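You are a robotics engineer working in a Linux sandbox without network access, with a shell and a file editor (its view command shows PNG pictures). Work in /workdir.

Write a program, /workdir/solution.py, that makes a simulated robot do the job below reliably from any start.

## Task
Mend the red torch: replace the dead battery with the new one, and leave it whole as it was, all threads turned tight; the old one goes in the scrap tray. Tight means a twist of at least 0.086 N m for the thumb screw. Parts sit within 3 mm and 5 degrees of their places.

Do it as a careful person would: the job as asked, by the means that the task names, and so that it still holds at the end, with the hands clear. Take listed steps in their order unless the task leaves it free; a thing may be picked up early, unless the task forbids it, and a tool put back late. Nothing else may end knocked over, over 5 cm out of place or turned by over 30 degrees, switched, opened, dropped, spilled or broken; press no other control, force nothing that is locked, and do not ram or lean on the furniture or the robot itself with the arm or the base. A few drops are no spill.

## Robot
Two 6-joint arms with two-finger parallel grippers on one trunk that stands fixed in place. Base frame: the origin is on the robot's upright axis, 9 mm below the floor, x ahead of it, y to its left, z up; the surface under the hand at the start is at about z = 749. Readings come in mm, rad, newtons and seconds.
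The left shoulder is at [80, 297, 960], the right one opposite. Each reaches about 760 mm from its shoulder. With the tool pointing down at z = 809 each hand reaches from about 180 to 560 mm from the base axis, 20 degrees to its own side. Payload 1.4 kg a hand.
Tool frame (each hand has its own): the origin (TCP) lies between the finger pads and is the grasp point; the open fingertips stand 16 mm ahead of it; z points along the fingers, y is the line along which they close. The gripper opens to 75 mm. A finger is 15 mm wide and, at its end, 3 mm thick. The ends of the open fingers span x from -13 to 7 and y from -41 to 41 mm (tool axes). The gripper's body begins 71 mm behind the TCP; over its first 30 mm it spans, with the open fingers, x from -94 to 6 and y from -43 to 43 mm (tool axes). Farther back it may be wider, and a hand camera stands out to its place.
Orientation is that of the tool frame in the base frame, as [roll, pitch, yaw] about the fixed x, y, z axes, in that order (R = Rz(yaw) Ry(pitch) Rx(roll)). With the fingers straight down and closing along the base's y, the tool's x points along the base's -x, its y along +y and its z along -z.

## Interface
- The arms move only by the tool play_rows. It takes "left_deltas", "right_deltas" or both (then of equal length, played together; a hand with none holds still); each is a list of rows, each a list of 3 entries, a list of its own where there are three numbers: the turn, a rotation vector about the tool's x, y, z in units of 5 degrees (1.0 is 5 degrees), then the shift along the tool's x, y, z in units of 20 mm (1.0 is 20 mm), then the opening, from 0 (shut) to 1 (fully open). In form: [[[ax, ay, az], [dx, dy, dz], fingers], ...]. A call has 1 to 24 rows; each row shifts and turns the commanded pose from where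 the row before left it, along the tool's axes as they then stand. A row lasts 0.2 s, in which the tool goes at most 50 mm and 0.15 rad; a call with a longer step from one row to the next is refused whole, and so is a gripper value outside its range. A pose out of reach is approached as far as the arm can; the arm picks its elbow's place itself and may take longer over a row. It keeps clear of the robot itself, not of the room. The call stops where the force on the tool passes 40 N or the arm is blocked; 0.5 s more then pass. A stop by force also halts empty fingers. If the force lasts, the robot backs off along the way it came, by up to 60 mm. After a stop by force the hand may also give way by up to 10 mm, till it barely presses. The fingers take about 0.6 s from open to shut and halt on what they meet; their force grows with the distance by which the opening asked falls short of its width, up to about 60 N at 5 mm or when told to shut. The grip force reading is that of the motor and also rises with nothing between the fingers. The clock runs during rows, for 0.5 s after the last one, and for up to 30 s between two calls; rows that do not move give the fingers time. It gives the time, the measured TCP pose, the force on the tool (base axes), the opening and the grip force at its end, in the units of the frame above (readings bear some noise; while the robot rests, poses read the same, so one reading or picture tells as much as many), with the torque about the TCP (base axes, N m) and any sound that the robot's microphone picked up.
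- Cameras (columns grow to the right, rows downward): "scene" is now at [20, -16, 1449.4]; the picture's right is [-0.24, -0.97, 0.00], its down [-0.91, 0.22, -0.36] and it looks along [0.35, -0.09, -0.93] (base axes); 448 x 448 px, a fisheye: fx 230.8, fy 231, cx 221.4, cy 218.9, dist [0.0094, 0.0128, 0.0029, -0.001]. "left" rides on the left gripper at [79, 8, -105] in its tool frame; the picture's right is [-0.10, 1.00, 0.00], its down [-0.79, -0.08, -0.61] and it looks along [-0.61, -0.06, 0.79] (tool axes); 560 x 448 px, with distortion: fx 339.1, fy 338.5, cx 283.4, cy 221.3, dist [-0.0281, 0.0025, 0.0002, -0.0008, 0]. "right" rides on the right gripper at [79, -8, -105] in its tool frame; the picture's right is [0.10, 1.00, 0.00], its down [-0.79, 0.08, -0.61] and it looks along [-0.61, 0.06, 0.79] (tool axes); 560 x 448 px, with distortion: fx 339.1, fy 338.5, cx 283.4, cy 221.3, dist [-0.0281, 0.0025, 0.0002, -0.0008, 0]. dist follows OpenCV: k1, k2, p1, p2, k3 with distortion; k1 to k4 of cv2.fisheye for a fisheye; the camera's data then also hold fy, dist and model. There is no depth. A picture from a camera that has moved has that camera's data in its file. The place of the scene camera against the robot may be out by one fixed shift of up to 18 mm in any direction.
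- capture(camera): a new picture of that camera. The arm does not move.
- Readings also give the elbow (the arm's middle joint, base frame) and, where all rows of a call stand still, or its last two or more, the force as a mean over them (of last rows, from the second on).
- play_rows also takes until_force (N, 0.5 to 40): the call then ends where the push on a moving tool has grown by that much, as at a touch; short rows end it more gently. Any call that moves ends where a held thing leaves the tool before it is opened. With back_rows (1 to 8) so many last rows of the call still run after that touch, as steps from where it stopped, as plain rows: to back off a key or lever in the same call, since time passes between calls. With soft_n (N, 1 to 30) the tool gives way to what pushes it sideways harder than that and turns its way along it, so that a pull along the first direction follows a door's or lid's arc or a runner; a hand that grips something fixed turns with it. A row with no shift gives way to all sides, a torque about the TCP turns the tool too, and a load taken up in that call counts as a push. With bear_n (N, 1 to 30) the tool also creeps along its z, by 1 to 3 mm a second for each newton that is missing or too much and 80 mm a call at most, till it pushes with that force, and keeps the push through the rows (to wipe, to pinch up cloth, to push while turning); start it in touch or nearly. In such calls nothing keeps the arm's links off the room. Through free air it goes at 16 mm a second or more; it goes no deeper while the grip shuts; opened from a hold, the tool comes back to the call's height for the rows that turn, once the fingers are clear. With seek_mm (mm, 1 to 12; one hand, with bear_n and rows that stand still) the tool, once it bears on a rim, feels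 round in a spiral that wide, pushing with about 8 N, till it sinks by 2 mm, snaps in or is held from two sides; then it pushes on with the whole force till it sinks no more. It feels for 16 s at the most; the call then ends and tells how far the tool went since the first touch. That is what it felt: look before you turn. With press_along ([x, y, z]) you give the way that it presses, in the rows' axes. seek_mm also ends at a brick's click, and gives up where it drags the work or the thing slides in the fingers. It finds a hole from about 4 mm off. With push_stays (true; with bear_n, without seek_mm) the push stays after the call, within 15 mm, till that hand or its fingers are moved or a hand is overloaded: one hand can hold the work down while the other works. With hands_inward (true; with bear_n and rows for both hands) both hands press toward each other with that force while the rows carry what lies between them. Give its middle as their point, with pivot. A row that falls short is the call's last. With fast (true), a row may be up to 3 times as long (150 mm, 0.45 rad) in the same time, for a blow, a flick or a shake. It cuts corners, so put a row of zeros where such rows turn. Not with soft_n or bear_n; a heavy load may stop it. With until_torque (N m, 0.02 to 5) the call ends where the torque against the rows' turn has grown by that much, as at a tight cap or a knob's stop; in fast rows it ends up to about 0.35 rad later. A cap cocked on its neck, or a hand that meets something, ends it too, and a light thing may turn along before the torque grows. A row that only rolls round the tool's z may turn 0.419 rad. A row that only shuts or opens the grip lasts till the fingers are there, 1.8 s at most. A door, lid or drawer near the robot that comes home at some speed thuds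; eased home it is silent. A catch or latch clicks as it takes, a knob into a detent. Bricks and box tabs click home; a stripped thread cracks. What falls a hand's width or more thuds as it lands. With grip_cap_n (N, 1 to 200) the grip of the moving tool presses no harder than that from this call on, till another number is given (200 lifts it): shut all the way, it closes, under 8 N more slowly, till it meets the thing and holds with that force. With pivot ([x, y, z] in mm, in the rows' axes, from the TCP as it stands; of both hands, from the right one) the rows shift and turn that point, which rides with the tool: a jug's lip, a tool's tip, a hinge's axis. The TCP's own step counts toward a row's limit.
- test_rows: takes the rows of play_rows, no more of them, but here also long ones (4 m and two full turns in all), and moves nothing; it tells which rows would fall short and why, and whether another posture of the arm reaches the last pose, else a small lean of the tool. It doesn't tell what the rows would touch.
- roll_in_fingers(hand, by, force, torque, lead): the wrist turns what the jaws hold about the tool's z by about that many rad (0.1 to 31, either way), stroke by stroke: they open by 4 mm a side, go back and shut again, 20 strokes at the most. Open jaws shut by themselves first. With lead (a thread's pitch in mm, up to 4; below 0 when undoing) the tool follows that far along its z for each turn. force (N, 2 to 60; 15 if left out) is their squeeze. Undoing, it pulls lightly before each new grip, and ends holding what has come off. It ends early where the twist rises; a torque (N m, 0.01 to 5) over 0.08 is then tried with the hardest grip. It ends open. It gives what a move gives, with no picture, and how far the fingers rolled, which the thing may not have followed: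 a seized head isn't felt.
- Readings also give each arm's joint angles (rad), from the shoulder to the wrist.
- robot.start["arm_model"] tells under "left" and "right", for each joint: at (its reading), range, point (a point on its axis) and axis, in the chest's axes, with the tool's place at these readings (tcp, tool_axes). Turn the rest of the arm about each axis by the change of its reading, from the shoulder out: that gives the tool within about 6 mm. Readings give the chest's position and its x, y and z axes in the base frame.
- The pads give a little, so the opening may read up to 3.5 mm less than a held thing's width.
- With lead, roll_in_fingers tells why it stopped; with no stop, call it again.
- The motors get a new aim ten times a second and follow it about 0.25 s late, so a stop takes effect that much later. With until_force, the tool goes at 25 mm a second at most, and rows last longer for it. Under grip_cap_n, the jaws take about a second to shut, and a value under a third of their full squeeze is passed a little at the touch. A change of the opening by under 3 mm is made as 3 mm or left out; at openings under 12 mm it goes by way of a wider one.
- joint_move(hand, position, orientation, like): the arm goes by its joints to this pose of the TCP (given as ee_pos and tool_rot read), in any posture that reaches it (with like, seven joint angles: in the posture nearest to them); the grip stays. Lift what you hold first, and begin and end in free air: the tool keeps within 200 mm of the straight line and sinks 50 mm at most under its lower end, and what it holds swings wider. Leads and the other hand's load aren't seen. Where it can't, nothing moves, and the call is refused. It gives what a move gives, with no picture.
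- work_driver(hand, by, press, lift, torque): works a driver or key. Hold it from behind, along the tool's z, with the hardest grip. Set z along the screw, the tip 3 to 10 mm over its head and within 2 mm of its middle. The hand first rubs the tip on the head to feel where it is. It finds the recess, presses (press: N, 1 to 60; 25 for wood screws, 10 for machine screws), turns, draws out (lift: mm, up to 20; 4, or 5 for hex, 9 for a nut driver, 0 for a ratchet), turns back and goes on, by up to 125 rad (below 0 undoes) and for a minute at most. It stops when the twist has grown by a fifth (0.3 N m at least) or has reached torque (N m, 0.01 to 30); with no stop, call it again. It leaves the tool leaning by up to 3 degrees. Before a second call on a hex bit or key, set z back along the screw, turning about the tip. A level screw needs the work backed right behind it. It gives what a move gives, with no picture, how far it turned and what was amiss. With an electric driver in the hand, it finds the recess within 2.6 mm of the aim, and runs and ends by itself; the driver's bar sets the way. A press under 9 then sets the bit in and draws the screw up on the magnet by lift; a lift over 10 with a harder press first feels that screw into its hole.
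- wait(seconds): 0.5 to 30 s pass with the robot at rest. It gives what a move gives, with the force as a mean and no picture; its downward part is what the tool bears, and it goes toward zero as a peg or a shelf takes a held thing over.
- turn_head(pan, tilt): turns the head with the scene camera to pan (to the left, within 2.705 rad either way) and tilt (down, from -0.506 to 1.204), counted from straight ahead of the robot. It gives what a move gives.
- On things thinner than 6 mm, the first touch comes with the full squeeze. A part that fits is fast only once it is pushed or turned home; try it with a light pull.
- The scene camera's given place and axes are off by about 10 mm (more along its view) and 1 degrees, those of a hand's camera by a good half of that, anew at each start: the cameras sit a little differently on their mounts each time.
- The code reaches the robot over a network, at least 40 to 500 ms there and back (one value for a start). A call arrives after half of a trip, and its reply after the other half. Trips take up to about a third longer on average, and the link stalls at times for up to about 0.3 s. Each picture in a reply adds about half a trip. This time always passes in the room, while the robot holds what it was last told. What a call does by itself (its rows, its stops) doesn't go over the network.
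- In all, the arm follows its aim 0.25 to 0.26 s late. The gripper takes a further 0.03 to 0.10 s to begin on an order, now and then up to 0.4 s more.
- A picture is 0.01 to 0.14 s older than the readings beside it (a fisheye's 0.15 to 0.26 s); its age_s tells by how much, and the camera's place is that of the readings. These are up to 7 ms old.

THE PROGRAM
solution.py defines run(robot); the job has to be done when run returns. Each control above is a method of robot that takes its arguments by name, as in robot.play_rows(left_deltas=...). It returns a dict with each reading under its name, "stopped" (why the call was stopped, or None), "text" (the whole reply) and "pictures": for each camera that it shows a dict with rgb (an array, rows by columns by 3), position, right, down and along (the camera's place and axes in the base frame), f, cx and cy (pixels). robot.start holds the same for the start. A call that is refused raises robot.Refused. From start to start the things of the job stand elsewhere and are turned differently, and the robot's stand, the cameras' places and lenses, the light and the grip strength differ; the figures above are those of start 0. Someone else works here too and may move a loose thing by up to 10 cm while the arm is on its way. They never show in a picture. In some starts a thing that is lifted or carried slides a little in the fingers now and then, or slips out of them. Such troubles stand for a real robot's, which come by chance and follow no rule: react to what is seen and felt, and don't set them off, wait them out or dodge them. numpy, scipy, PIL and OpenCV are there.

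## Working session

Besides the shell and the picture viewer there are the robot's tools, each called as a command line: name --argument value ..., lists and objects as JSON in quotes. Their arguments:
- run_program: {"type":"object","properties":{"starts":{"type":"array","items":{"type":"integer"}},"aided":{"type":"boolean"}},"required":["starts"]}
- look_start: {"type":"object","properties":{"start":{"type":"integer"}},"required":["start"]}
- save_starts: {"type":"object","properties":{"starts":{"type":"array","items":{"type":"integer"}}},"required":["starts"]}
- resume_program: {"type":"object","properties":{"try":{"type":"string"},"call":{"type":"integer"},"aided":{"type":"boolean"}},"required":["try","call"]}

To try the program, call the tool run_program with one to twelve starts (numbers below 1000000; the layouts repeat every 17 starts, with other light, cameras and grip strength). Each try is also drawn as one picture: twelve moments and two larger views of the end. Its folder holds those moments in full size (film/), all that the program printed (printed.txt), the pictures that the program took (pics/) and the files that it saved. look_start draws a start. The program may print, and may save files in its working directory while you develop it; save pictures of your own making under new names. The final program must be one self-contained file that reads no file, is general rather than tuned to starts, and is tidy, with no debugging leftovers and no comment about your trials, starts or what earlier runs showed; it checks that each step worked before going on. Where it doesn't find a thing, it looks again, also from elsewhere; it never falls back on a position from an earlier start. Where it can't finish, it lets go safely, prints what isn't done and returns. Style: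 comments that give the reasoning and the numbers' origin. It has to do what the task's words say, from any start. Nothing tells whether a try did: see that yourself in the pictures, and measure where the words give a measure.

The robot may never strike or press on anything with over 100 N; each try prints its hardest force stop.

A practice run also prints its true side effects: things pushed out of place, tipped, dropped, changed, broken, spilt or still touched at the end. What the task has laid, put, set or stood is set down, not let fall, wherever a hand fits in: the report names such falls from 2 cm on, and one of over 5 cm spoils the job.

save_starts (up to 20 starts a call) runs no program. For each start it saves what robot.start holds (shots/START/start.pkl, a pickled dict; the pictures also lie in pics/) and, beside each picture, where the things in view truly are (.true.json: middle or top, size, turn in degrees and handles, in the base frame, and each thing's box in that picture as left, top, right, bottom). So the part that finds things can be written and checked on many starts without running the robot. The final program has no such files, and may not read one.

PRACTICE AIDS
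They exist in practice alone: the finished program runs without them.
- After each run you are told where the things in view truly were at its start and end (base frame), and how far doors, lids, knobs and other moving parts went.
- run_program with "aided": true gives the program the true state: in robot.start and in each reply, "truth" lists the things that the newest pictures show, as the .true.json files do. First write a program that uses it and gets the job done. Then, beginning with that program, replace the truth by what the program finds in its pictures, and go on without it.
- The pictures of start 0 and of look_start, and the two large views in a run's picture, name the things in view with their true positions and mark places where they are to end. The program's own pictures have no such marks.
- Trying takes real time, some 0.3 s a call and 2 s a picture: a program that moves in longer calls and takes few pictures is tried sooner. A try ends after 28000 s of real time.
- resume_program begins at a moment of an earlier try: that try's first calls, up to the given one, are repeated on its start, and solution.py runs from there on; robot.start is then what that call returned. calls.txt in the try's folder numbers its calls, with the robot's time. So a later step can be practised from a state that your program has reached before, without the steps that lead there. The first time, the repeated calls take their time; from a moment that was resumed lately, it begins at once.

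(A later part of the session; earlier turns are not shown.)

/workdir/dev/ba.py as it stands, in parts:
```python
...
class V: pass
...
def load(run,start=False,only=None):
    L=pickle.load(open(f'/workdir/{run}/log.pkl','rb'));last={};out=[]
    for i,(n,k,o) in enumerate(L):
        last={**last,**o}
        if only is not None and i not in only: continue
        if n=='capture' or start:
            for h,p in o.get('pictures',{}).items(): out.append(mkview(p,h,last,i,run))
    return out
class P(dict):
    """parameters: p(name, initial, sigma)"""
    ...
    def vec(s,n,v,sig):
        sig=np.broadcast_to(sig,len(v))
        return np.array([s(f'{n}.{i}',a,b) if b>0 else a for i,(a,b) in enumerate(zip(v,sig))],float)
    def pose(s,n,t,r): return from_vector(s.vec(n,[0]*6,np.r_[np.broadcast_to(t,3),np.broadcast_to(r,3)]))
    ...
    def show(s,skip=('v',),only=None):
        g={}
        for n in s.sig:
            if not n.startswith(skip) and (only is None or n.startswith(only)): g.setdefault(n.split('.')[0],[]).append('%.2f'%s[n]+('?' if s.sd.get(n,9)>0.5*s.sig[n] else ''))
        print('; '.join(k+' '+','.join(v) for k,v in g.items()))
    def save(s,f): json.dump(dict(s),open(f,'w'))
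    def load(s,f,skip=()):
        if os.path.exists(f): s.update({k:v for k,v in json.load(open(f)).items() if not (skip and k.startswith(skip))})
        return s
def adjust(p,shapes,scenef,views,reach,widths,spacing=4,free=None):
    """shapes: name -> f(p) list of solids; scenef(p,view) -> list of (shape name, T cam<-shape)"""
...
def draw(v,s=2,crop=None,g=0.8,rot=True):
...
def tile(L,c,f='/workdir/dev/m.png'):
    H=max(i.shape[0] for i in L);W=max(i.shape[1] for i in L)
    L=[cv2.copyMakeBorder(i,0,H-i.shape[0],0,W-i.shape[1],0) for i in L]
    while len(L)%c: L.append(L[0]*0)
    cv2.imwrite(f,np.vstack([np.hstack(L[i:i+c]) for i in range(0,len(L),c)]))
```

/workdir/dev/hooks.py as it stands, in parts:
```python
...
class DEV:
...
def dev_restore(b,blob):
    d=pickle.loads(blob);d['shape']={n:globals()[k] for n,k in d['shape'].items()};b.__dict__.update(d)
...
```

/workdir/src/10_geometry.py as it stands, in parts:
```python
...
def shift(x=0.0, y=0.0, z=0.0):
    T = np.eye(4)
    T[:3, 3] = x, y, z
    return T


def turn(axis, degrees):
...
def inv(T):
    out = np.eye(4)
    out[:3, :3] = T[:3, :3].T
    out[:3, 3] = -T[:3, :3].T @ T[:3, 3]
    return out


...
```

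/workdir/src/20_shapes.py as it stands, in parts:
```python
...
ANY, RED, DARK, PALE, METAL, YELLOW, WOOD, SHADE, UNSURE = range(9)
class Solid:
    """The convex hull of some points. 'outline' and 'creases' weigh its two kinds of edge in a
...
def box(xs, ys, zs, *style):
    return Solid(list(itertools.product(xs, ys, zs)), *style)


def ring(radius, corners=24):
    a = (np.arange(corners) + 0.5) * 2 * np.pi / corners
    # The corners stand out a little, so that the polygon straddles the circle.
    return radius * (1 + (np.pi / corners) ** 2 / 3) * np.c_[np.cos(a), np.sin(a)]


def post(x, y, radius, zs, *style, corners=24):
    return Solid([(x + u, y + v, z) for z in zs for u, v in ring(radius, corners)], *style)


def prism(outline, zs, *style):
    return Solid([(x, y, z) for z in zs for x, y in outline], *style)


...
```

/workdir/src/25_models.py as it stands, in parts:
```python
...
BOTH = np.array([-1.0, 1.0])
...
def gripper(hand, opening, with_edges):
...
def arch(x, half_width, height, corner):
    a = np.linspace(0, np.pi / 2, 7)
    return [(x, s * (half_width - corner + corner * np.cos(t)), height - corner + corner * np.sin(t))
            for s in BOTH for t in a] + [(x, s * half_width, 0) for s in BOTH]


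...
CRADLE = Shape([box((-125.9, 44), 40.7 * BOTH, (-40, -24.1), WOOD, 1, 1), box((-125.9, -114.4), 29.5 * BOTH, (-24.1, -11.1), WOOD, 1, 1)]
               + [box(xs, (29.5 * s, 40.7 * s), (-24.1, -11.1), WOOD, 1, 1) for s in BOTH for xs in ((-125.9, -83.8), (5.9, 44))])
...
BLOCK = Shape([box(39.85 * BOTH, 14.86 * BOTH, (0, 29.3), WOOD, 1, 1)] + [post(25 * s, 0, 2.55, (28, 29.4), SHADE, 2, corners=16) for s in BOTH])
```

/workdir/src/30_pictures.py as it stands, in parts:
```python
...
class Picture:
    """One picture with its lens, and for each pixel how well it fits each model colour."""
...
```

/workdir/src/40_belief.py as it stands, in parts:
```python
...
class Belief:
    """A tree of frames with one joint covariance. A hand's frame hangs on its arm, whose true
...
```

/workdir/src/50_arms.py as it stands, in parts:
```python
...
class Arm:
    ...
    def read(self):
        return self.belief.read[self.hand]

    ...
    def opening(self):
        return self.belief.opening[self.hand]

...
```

View /workdir/dev/m.png

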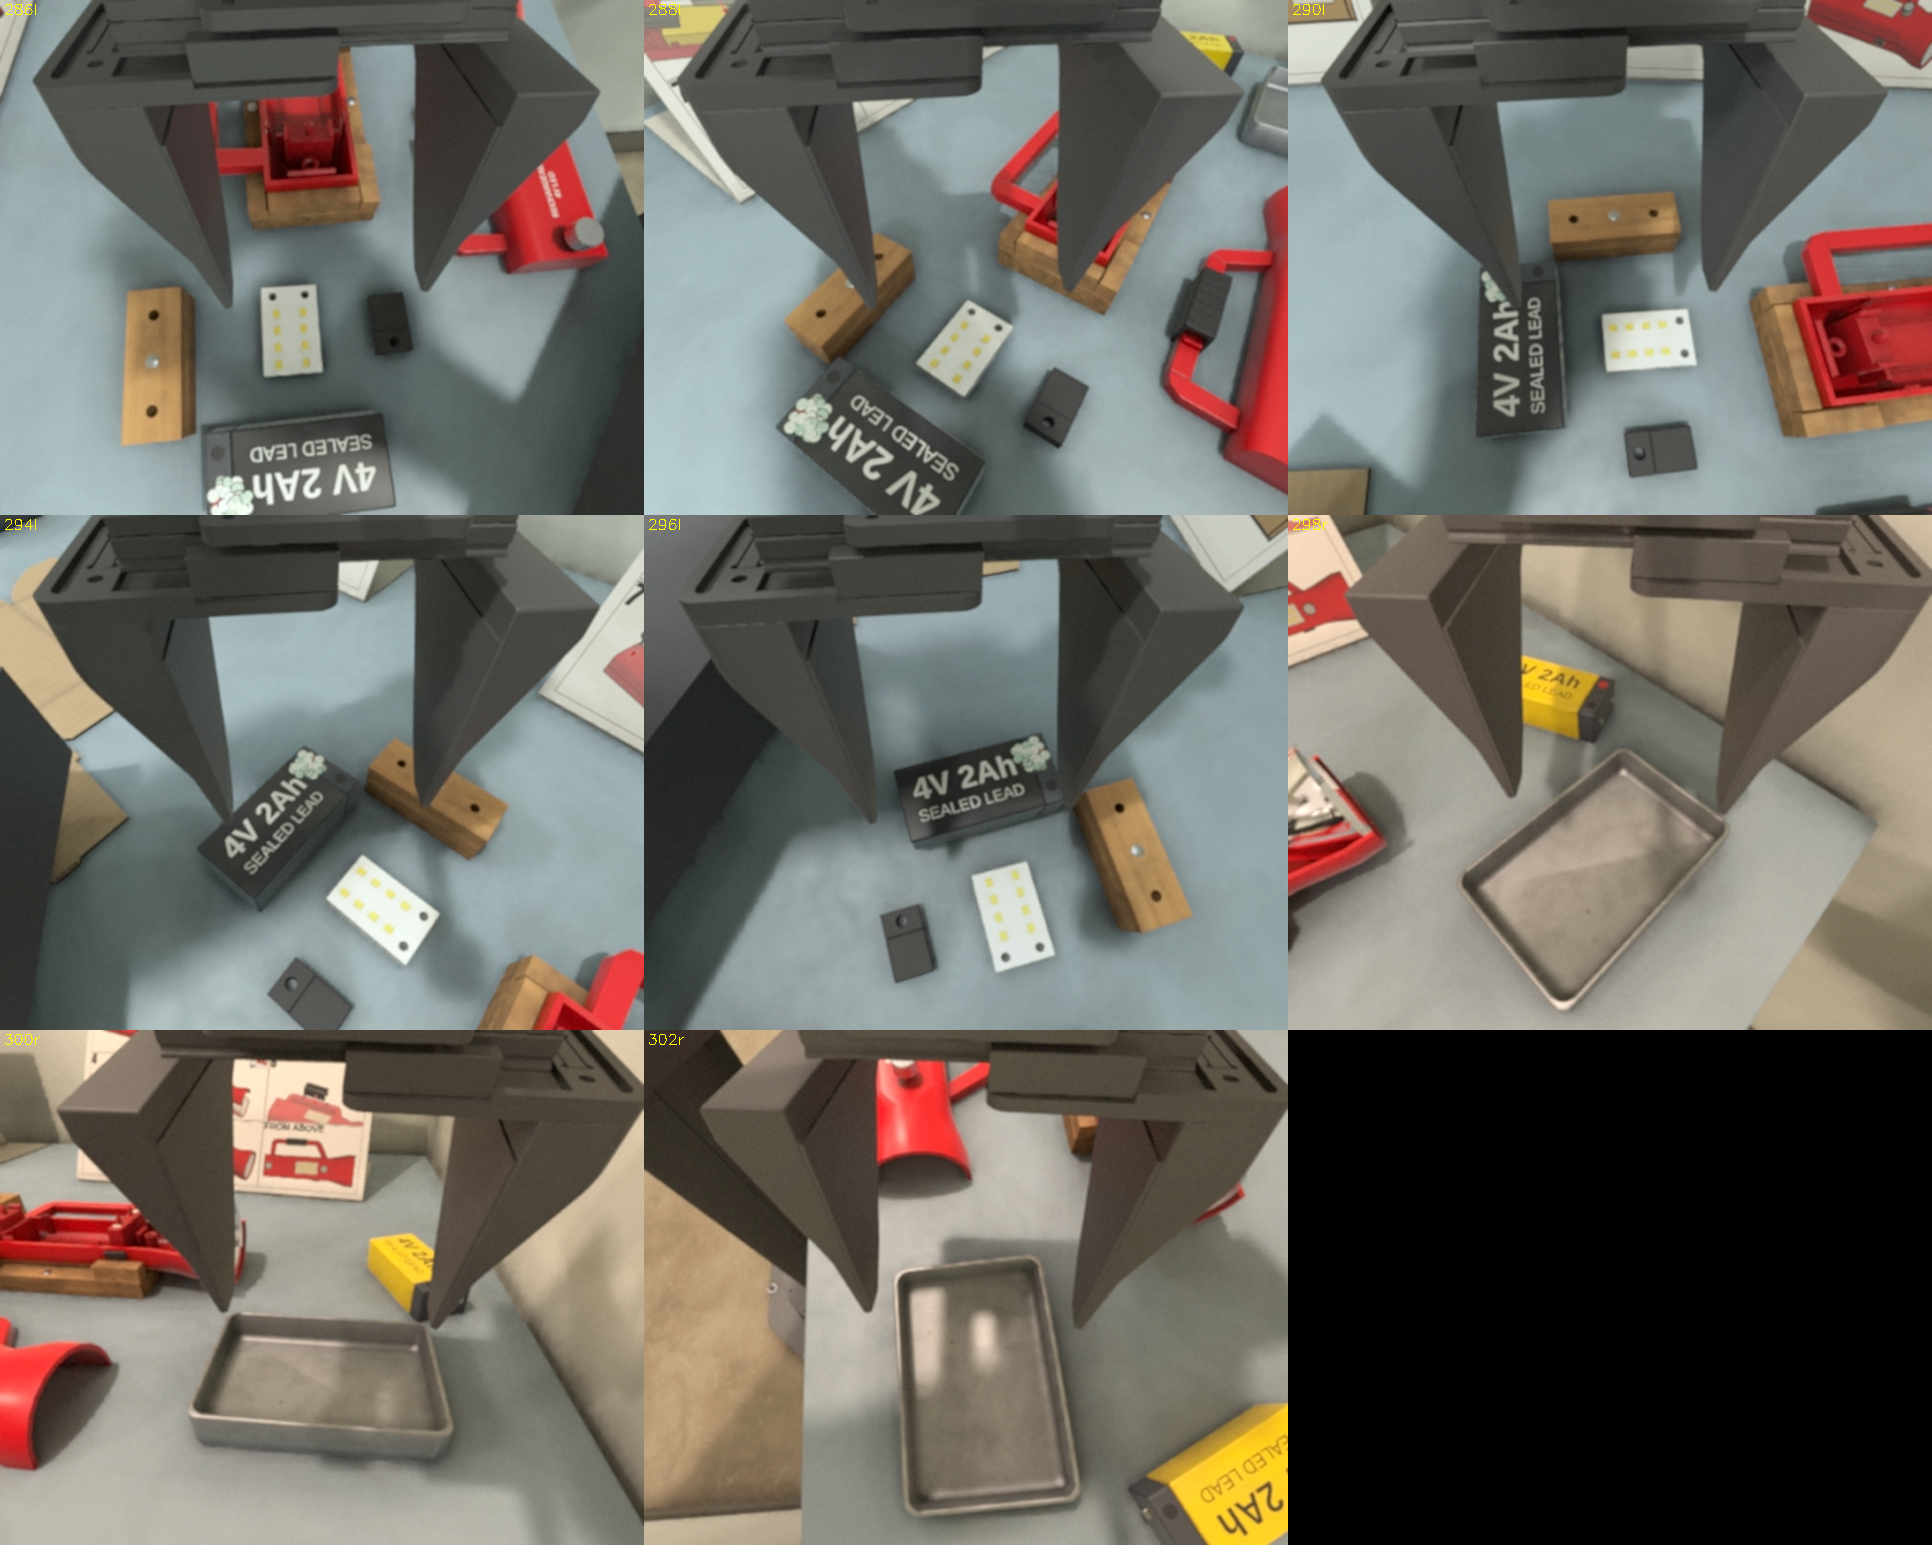

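```bash
cd /workdir && python3 dev/pics.py 021 288 290 292 294 -c 4 -s 4 --crop 230 290 400 448 -g 0.55; cp dev/m.png dev/m2.png; python3 dev/pics.py 013 100 102 104 106 108 110 112 114 -c 2 -s 1.7 --crop 30 200 530 448 -g 0.7
```

```text
(no output)
```

View /workdir/dev/m2.png

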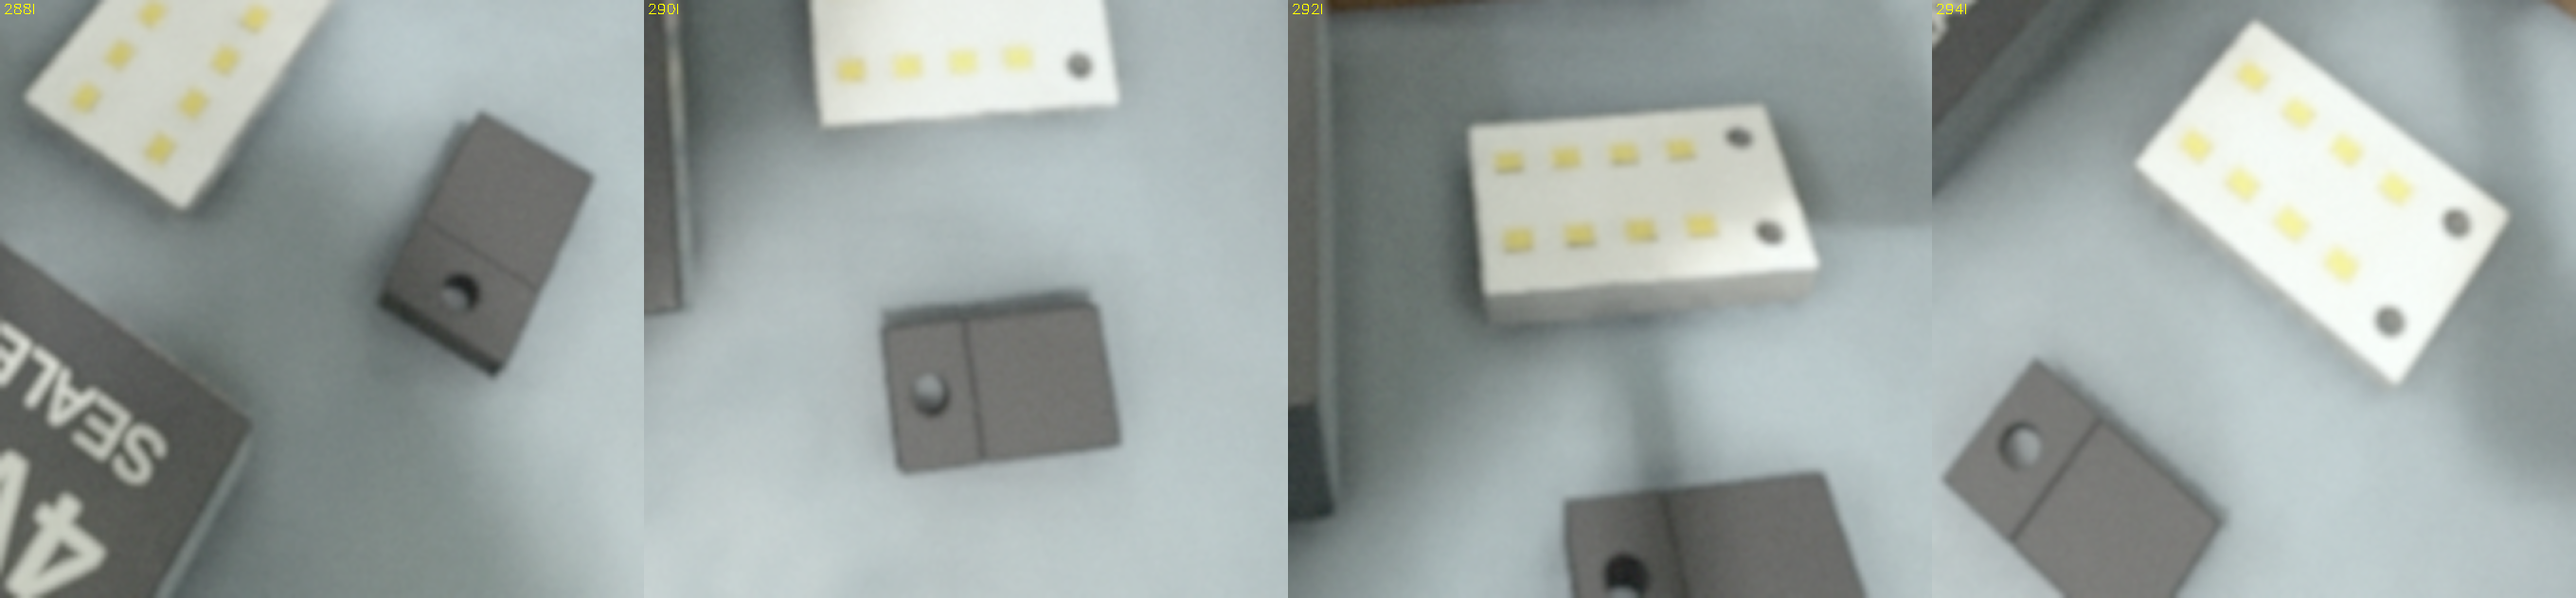

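View /workdir/dev/m.png

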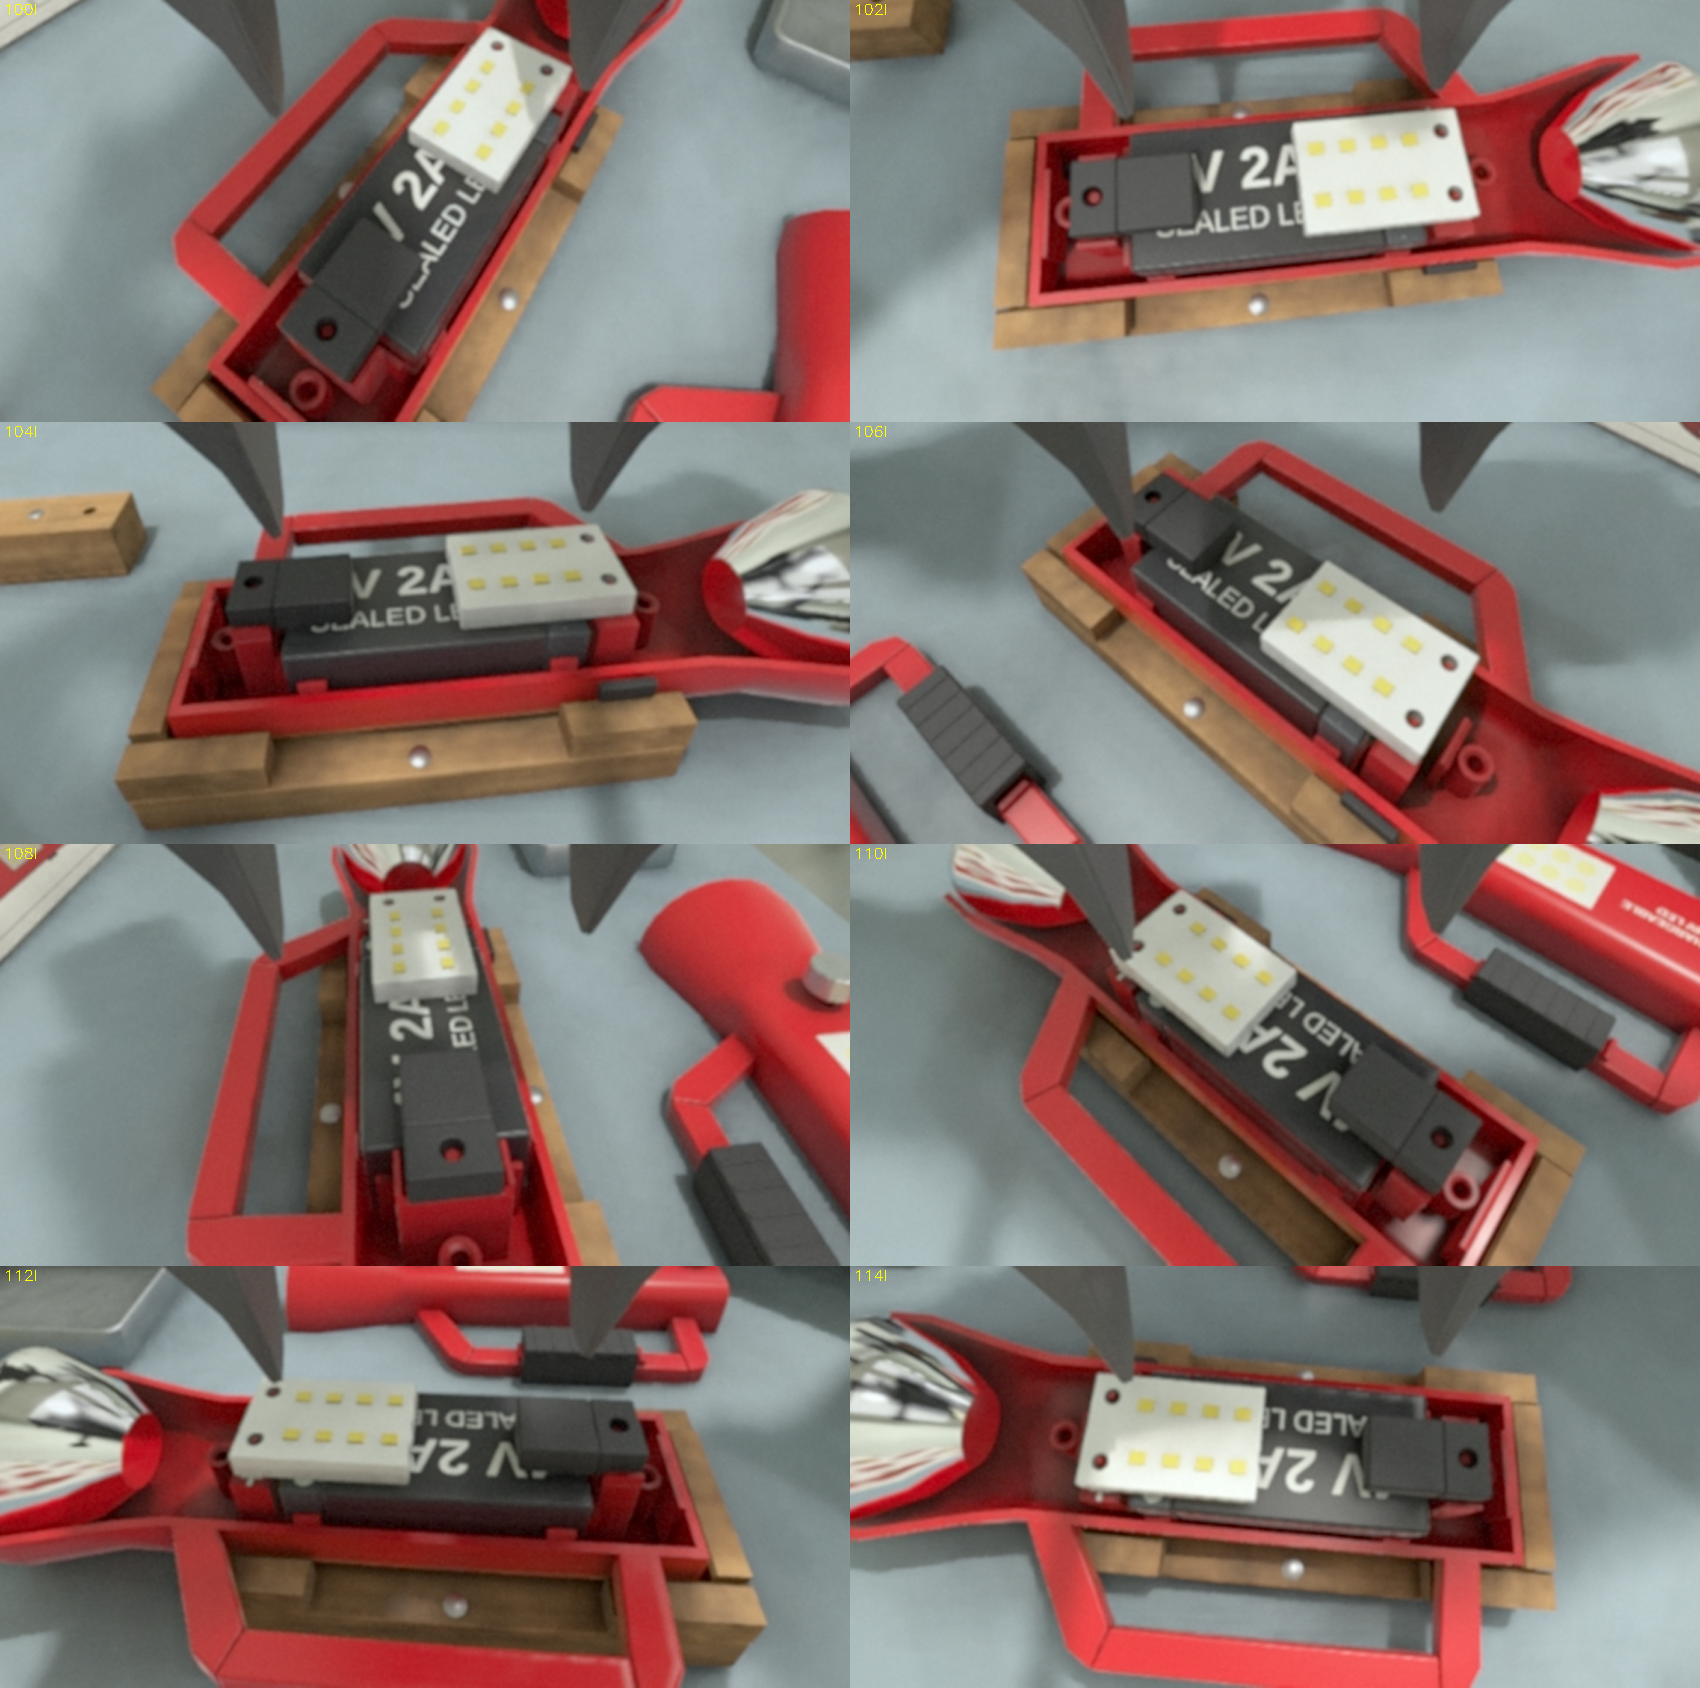

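```bash
cd /workdir && cat > dev/lib.py <<'EOF'
"""development: the program's own code, and the pictures of a run with the belief at that time"""
import sys;sys.path.insert(0,'/workdir/dev')
from ba import *
import zlib
for f in sorted(glob.glob('/workdir/src/*.py')): exec(compile(open(f).read(),f,'exec'))
exec(open('/workdir/dev/hooks.py').read());DEV.draw=False;DEV.out='/tmp'
def rundir(run): return glob.glob(f'/workdir/runs/{run}*')[0]
def views(run,ns=None):
    out=[]
    for n,k,o in pickle.load(open(rundir(run)+'/log.pkl','rb')):
        if n=='capture' and (ns is None or o['n'] in ns):
            v=V();v.h=k['camera'];d=dict(o['pictures'][v.h])
            if isinstance(d['rgb'],bytes): d['rgb']=cv2.imdecode(np.frombuffer(d['rgb'],'u1'),1)
            v.pic=Picture(d);v.pic.camera=v.h+' camera';v.raw=d['rgb'];v.i=o['n'];v.run=run;v.truth=o.get('truth')
            v.b=Belief();dev_restore(v.b,zlib.decompress(o['belief']));out.append(v)
    return out
EOF
cat > dev/fit_in.py <<'EOF'
from lib import *
pm=BOTH
def section(x,w,h,r): return arch(x,w,h,r)
def body(p):
    w=p('w',27.96,.5);xs=p.vec('xs',[-114,49.4,66.3,101,114],[.01,3,3,3,1])
    S=[section(xs[0],w,27.7,11.7),section(xs[1],w,27.7,11.7),section(xs[2],*[p('neck',31.3,1)]*3),section(xs[3],*[p('R2',38.7,1)]*3),section(xs[4],*[p('R',38.6,1)]*3)]
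    out=[Solid(a+b,RED) for a,b in zip(S,S[1:])]
    hz=[0,p('hz',8.95,.5)];y0,y1=p.vec('hy',[56,67.5],1);a0,a1=p.vec('hr',[-100.5,-88],2);b0,b1=p.vec('hr2',[-98.2,-86.1],2);c0,c1=p.vec('hf',[33.5,49],2);d0,d1=p.vec('hf2',[14,23.2],2)
    out+=[prism([(a0,24),(a1,24),(b1,y0),(b1-2,y1),(b0,y1-5)],hz,RED),box([b1-2,d1-5],[y0,y1],hz,RED),prism([(c0,24),(c1,24),(d1+1,y1-3),(d1-5,y1),(d0,y0)],hz,RED)]
    out=[Solid(s.points*[1,1,-1],RED) for s in out]
    out+=[box((16,36),(-30,-20),(-12,-3),UNSURE,0),Solid([(x,u,v) for x,r in ((60,17),(80,29),(100,36),(114,37)) for u,v in ring(r,12)],UNSURE,0)]
    zb=p('bulkZ',13.5,1);out+=[box(p.vec('bulkX',[15,27],2),pm*p('bulkY',22,2),(-1,zb),RED,1,1)]
    x,y=p.vec('plus',[21,17],2);a,c=p.vec('plusS',[3.5,1],.5)
    out+=[box(x+a*pm,y+c*pm,(zb-1,zb+.2),PALE),box(x+c*pm,y+a*pm,(zb-1,zb+.2),PALE)]
    x,y=p.vec('minus',[21,-16],2);a,c=p.vec('minusS',[3.3,1.8],.5)
    out+=[box(x+a*pm,y+c*pm,(zb-1,zb+.2),PALE)]
    px=p.vec('pilX',[-94,-82],2);cy=p.vec('cheekY',[11.7,13.8],1)
    out+=[box(px,pm*cy[0],(-1,p('pilZ',14,1)),RED,1,1)]+[box(px,s*cy,(-1,p('cheekZ',18,1)),RED,1,1) for s in pm]
    return out
def lamp(p):
    h=p('lampH',8,1)
    return [box(pm*p('lampL',26.5,1),pm*p('lampW',17,1),(0,h),PALE,1,1)]+[post(p('holeX',21.5),s*p('holeY',10),p('holeR',2.2,1),(h-1,h+.1),SHADE,2,corners=16) for s in pm]
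def keeper(p):
    h=p('keepH',10,1)
    return [box(pm*p('keepL',18,1),pm*p('keepW',11,1),(0,h),DARK,1,.5),post(p('kholeX',-11.5),0,p('kholeR',3,1),(h-1,h+.1),ANY,2,corners=16)]
def dead(p): return [box(pm*p('deadL',45.5,1),pm*p('deadW',22,1),(0,p('deadH',28.2,1)),DARK,1,.5),box((26,47),(0,24),(24,32),UNSURE,0)]
shapes=dict(body=body,lamp=lamp,keeper=keeper,dead=dead,cradle=lambda p:CRADLE.solids,block=lambda p:BLOCK.solids)
VS=views('013',range(100,115))+views('017',range(170,185))+[v for v in views('021',range(265,297))]
for v in VS:
    v.o=round(v.b.opening['left']);shapes[f'g{v.o}']=lambda p,o=v.o:gripper('left',o,False).solids
    v.C=v.b.pose('table','left camera');v.G=v.b.pose('left','left camera')
def scene(p,v):
    T=v.G@p.pose(f'v{v.i}',4,1.5)@inv(v.G)@v.C;B=T@shift(2,0,40)@p.pose('body'+v.run,[3,1,.3],[1,.2,.5])
    out=[(f'g{v.o}',v.G),('cradle',T@shift(0,0,40)),('block',T@shift(-209,95)@p.pose('blk',[4,4,0],[0,0,1])),('body',B)]
    out+=[('lamp',B@shift(.7,0,13.5)@p.pose('lampSeat',1,.5) if v.run=='013' else T@shift(-195,20)@p.pose('lampPark',[4,4,0],[0,0,3]))]
    if v.run=='021': out+=[('keeper',T@shift(-197,-41)@p.pose('keepPark',[4,4,0],[0,0,3])),('dead',T@shift(-270,21)@turn('z',91)@p.pose('deadPark',[4,4,0],[0,0,3]))]
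    else: out+=[('keeper',B@shift(-76.6,0,14)@p.pose('keepSeat',1,.3)),('dead',B@shift(-33,0,-16)@p.pose('deadSeat',2,.3))]
    return out
if __name__=='__main__':
    p=P().load('/workdir/dev/in.json')
    for reach,w in ((10,[5,4,3]),(7,[3,2,2]),(5,[2,1.5]),(4,[1.5,1,1])): adjust(p,shapes,scene,VS,reach,w)
    p.show();p.save('/workdir/dev/in.json')
    tile([draw(v,1.7,(30,0,530,258)) for v in VS if v.i in (102,108,174,267,273,279,290,296)],2)
EOF
cd dev && time python3 fit_in.py
```

```text
reach 10 n 21579 wrms 0.655 meanW 0.761
reach 7 n 21457 wrms 0.499 meanW 0.736
reach 5 n 21552 wrms 0.417 meanW 0.701
reach 4 n 21711 wrms 0.320 meanW 0.645
w 27.95; xs -114.00?,49.81,65.59,97.97,113.01; neck 30.88; R2 38.70; R 38.88; hz 8.17; hy 55.91,67.39; hr -100.17,-88.28; hr2 -98.43,-86.12; hf 33.07,48.01; hf2 13.63,23.30; bulkZ 12.51; bulkX 14.51,27.10; bulkY 21.28; plus 20.86,17.13; plusS 3.63,1.10; minus 20.75,-14.94; minusS 3.25,1.62; pilX -95.23,-80.84; cheekY 13.54,13.69; pilZ 12.67; cheekZ 17.15; lampH 8.22; lampL 26.54; lampW 17.01; holeX 20.48; holeY 9.98; holeR 2.12; keepH 9.11; keepL 18.13; keepW 10.96; kholeX -11.66; kholeR 0.90; deadL 45.78; deadW 21.63; deadH 28.59; body013 0.89,-0.35,-0.51,-0.67,-0.03,-0.03; blk 0.15,-0.15,-0.04; lampSeat -0.75,-0.01,-0.21,0.68?,-0.46,0.06; keepSeat -0.83,-0.48,-0.17,0.36?,0.08?,0.02; deadSeat -1.11,-0.23,-0.71,0.26?,-0.04,0.07; body017 0.61,0.05,-0.48,-0.74,-0.02,-0.36; lampPark -0.38,1.18,-1.51; body021 -2.41,0.88,-0.59,-0.71,-0.09,0.01; keepPark -0.53,1.43,0.29; deadPark 1.55,-1.30,-0.79
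real	0m6.722s
user	0m10.317s
sys	0m0.343s
```

View /workdir/dev/m.png

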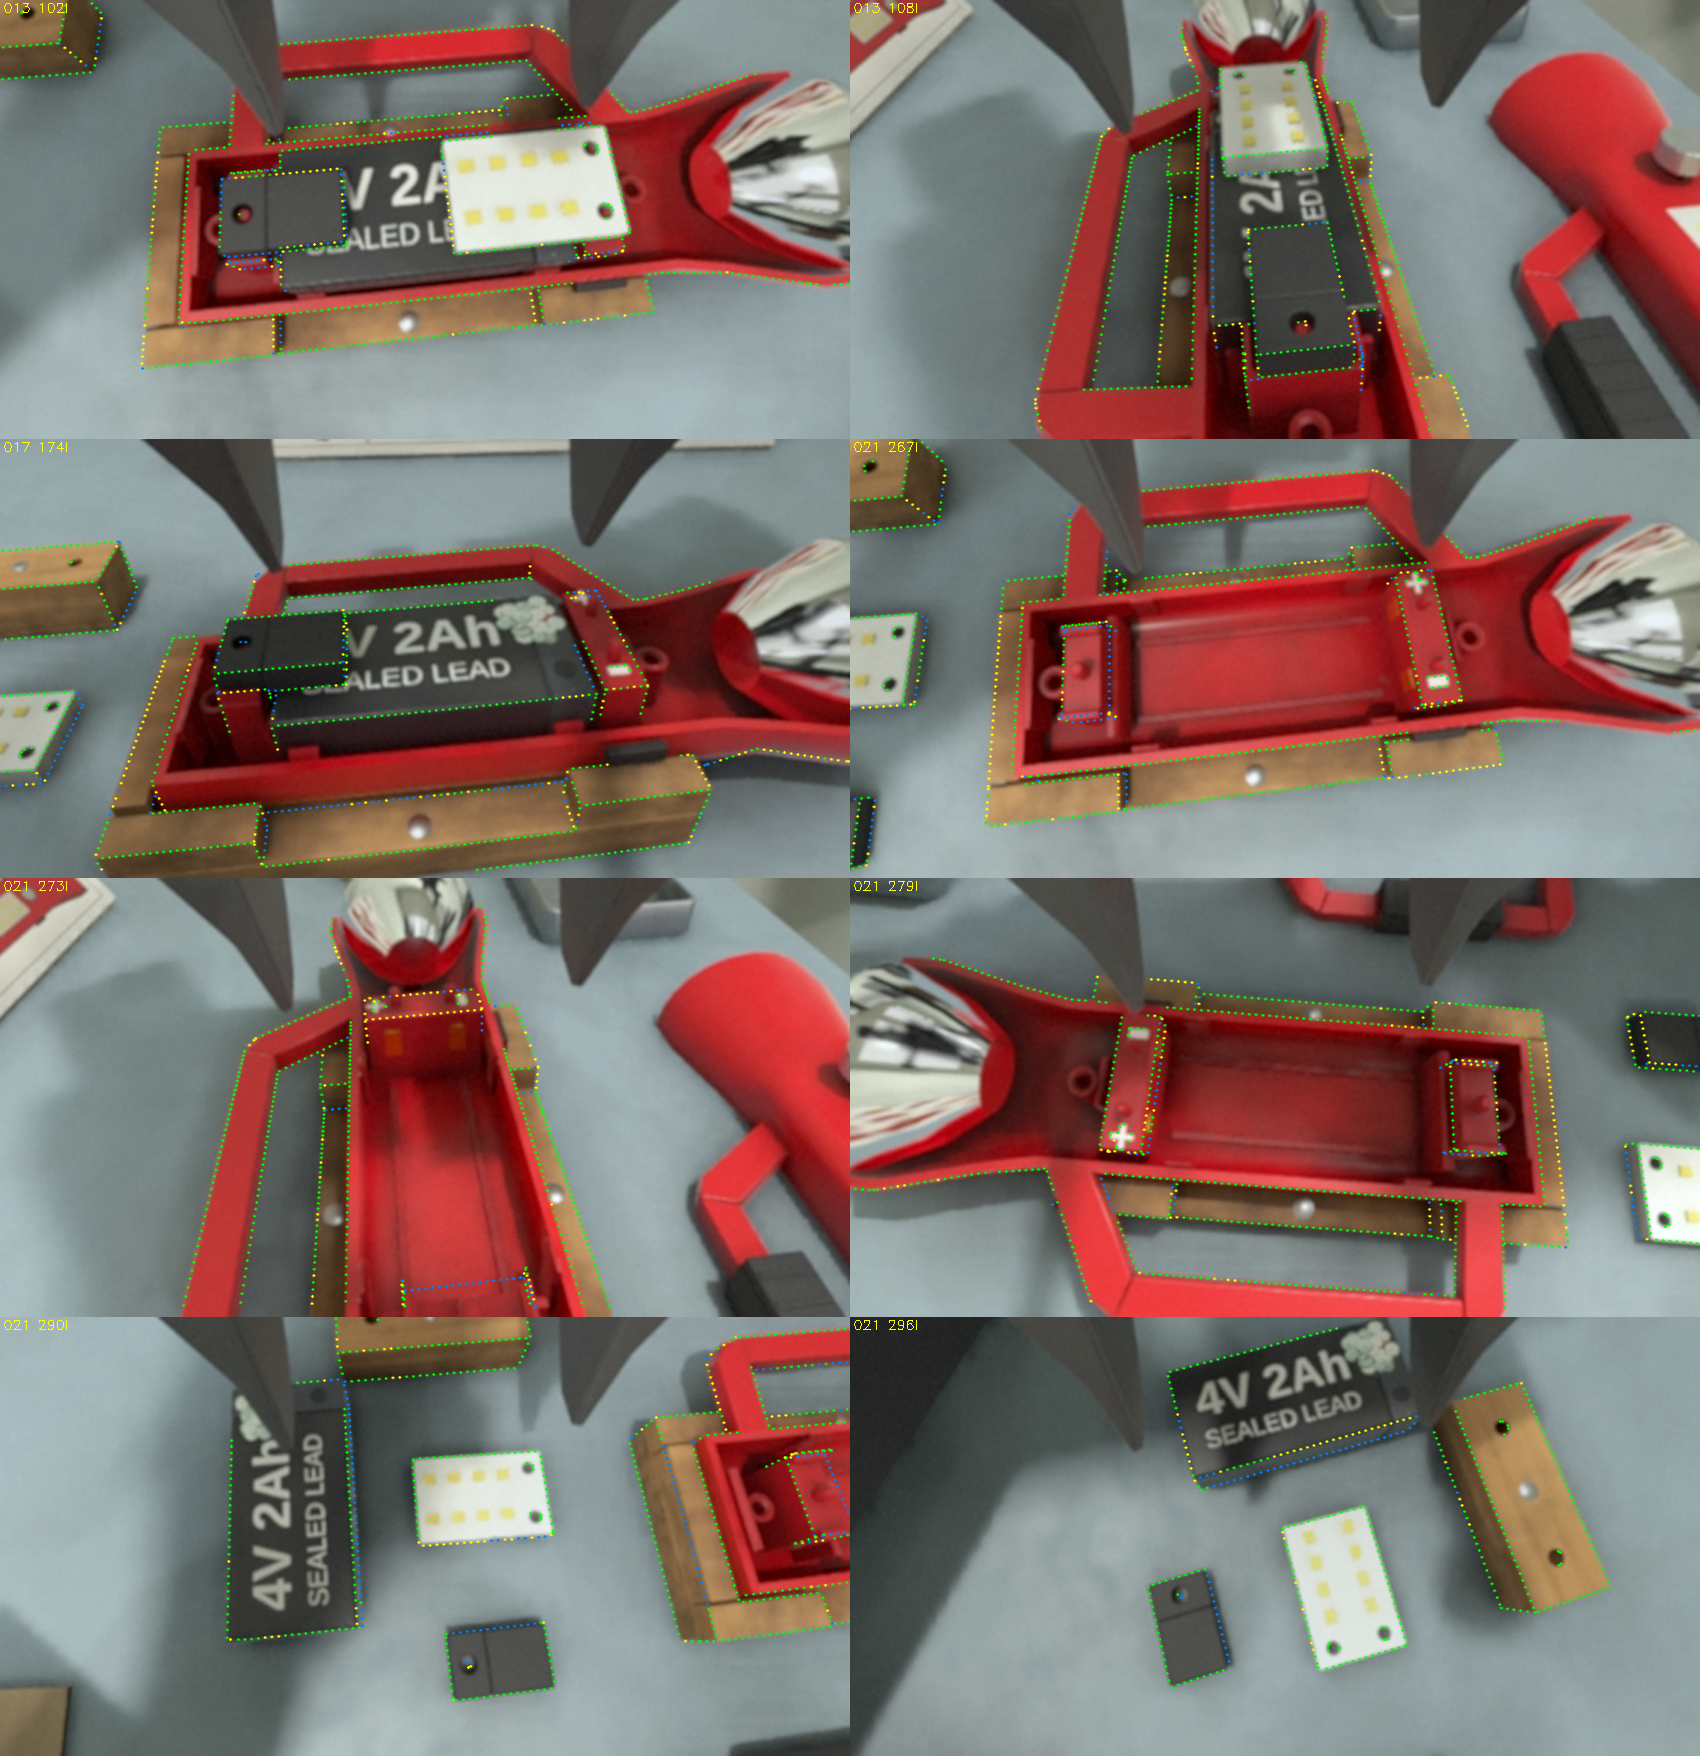

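```bash
cd /workdir/dev && python3 - <<'EOF'
s=open('fit_in.py').read()
s=s.replace("hz=[0,p('hz',8.95,.5)]","hz=[p('hz0',0.5,1),p('hz',8.95,.5)]")
s=s.replace("post(p('kholeX',-11.5),0,p('kholeR',3,1),(h-1,h+.1),ANY,2,corners=16)","post(p('khX',-11.3),0,p('khR',2.8,.2),(h-1,h+.1),UNSURE,0,corners=16)")
open('fit_in.py','w').write(s)
EOF
python3 fit_in.py | tail -1
cat > fit_tray.py <<'EOF'
from lib import *
pm=BOTH
def rounded(a,b,r,n=4):
    t=np.linspace(0,np.pi/2,n)
    return [(sx*(a-r+r*np.cos(u)),sy*(b-r+r*np.sin(u))) for sx in pm for sy in pm for u in t]
def tray(p):
    h=p('H',25,2)
    return [Solid([(x,y,h) for x,y in rounded(*p.vec('top',[67.5,45,8],2))]+[(x,y,0) for x,y in rounded(*p.vec('foot',[66,43.5,8],2))],METAL,1,1)]
def battery(p):
    x=p.vec('bx',[-45.4,33.1,45.5],[.01,1,1]);w=pm*p('bw',22,1);z=[0,p('bh',28.4,1)]
    return [box(x[:2],w,z,YELLOW,1,1),box(x[1:],w,z,DARK,1,0)]
shapes=dict(tray=tray,battery=battery,cradle=lambda p:CRADLE.solids)
VS=views('021',[254,265,273,275,279,298,300,302])
for v in VS:
    v.o=round(v.b.opening[v.h]);shapes[f'g{v.h}{v.o}']=lambda p,o=v.o,h=v.h:gripper(h,o,False).solids
    v.C=v.b.pose('table',v.h+' camera');v.G=v.b.pose(v.h,v.h+' camera')
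def scene(p,v):
    T=v.G@p.pose(f'v{v.i}',3,1)@inv(v.G)@v.C
    return [(f'g{v.h}{v.o}',v.G),('tray',T@shift(196,-125)@p.pose('trayP',[4,4,0],[0,0,1])),('battery',T@shift(267,1)@turn('z',-66)@p.pose('batP',[4,4,0],[0,0,1]))]
p=P()
for reach,w in ((14,[7,5,4]),(10,[5,4,3]),(7,[3,2,2]),(5,[2,1.5]),(4,[1.5,1,1])): adjust(p,shapes,scene,VS,reach,w)
p.show()
tile([draw(v,1.1) for v in VS if v.i in (254,275,298,300,302,273)],3)
EOF
python3 fit_tray.py | tail -2
```

```text
w 27.87; xs -114.00?,49.78,66.53,97.45,112.93; neck 31.01; R2 38.59; R 39.07; hz0 1.60; hz 9.33; hy 55.95,67.66; hr -100.53,-88.35; hr2 -98.66,-86.21; hf 33.19,48.51; hf2 13.57,23.37; bulkZ 12.37; bulkX 14.34,26.93; bulkY 21.15; plus 20.67,17.38; plusS 3.58,1.04; minus 20.59,-14.64; minusS 3.27,1.68; pilX -95.35,-81.05; cheekY 14.01,14.00; pilZ 12.08; cheekZ 16.48; lampH 8.18; lampL 26.54; lampW 17.02; holeX 20.48; holeY 9.99; holeR 2.13; keepH 9.20; keepL 18.13; keepW 10.94; khX -11.30?; khR 2.80?; deadL 45.80; deadW 21.64; deadH 28.65; body013 1.03,-0.55,-0.10,0.12,0.06,-0.02; blk 0.15,-0.11,-0.07; lampSeat -0.92,0.38,-0.62,0.10?,-0.49,0.08; keepSeat -1.04,-0.07,-0.73,0.17?,0.10?,0.03; deadSeat -1.23,-0.17,-1.21,-0.21?,-0.09,0.05; body017 0.82,-0.11,-0.22,0.08,0.12,-0.33; lampPark -0.40,1.22,-1.52; body021 -2.23,0.64,-0.27,0.18,-0.01,0.00; keepPark -0.55,1.46,0.28; deadPark 1.61,-1.29,-0.81
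reach 4 n 1505 wrms 0.326 meanW 0.695
H 24.61; top 65.36,43.21,7.04; foot 66.72,42.34,5.92; bx -45.40?,33.06,45.52; bw 21.57; bh 28.49; trayP -1.05,-0.80,-0.21; batP 1.52,-3.17,-1.10
```

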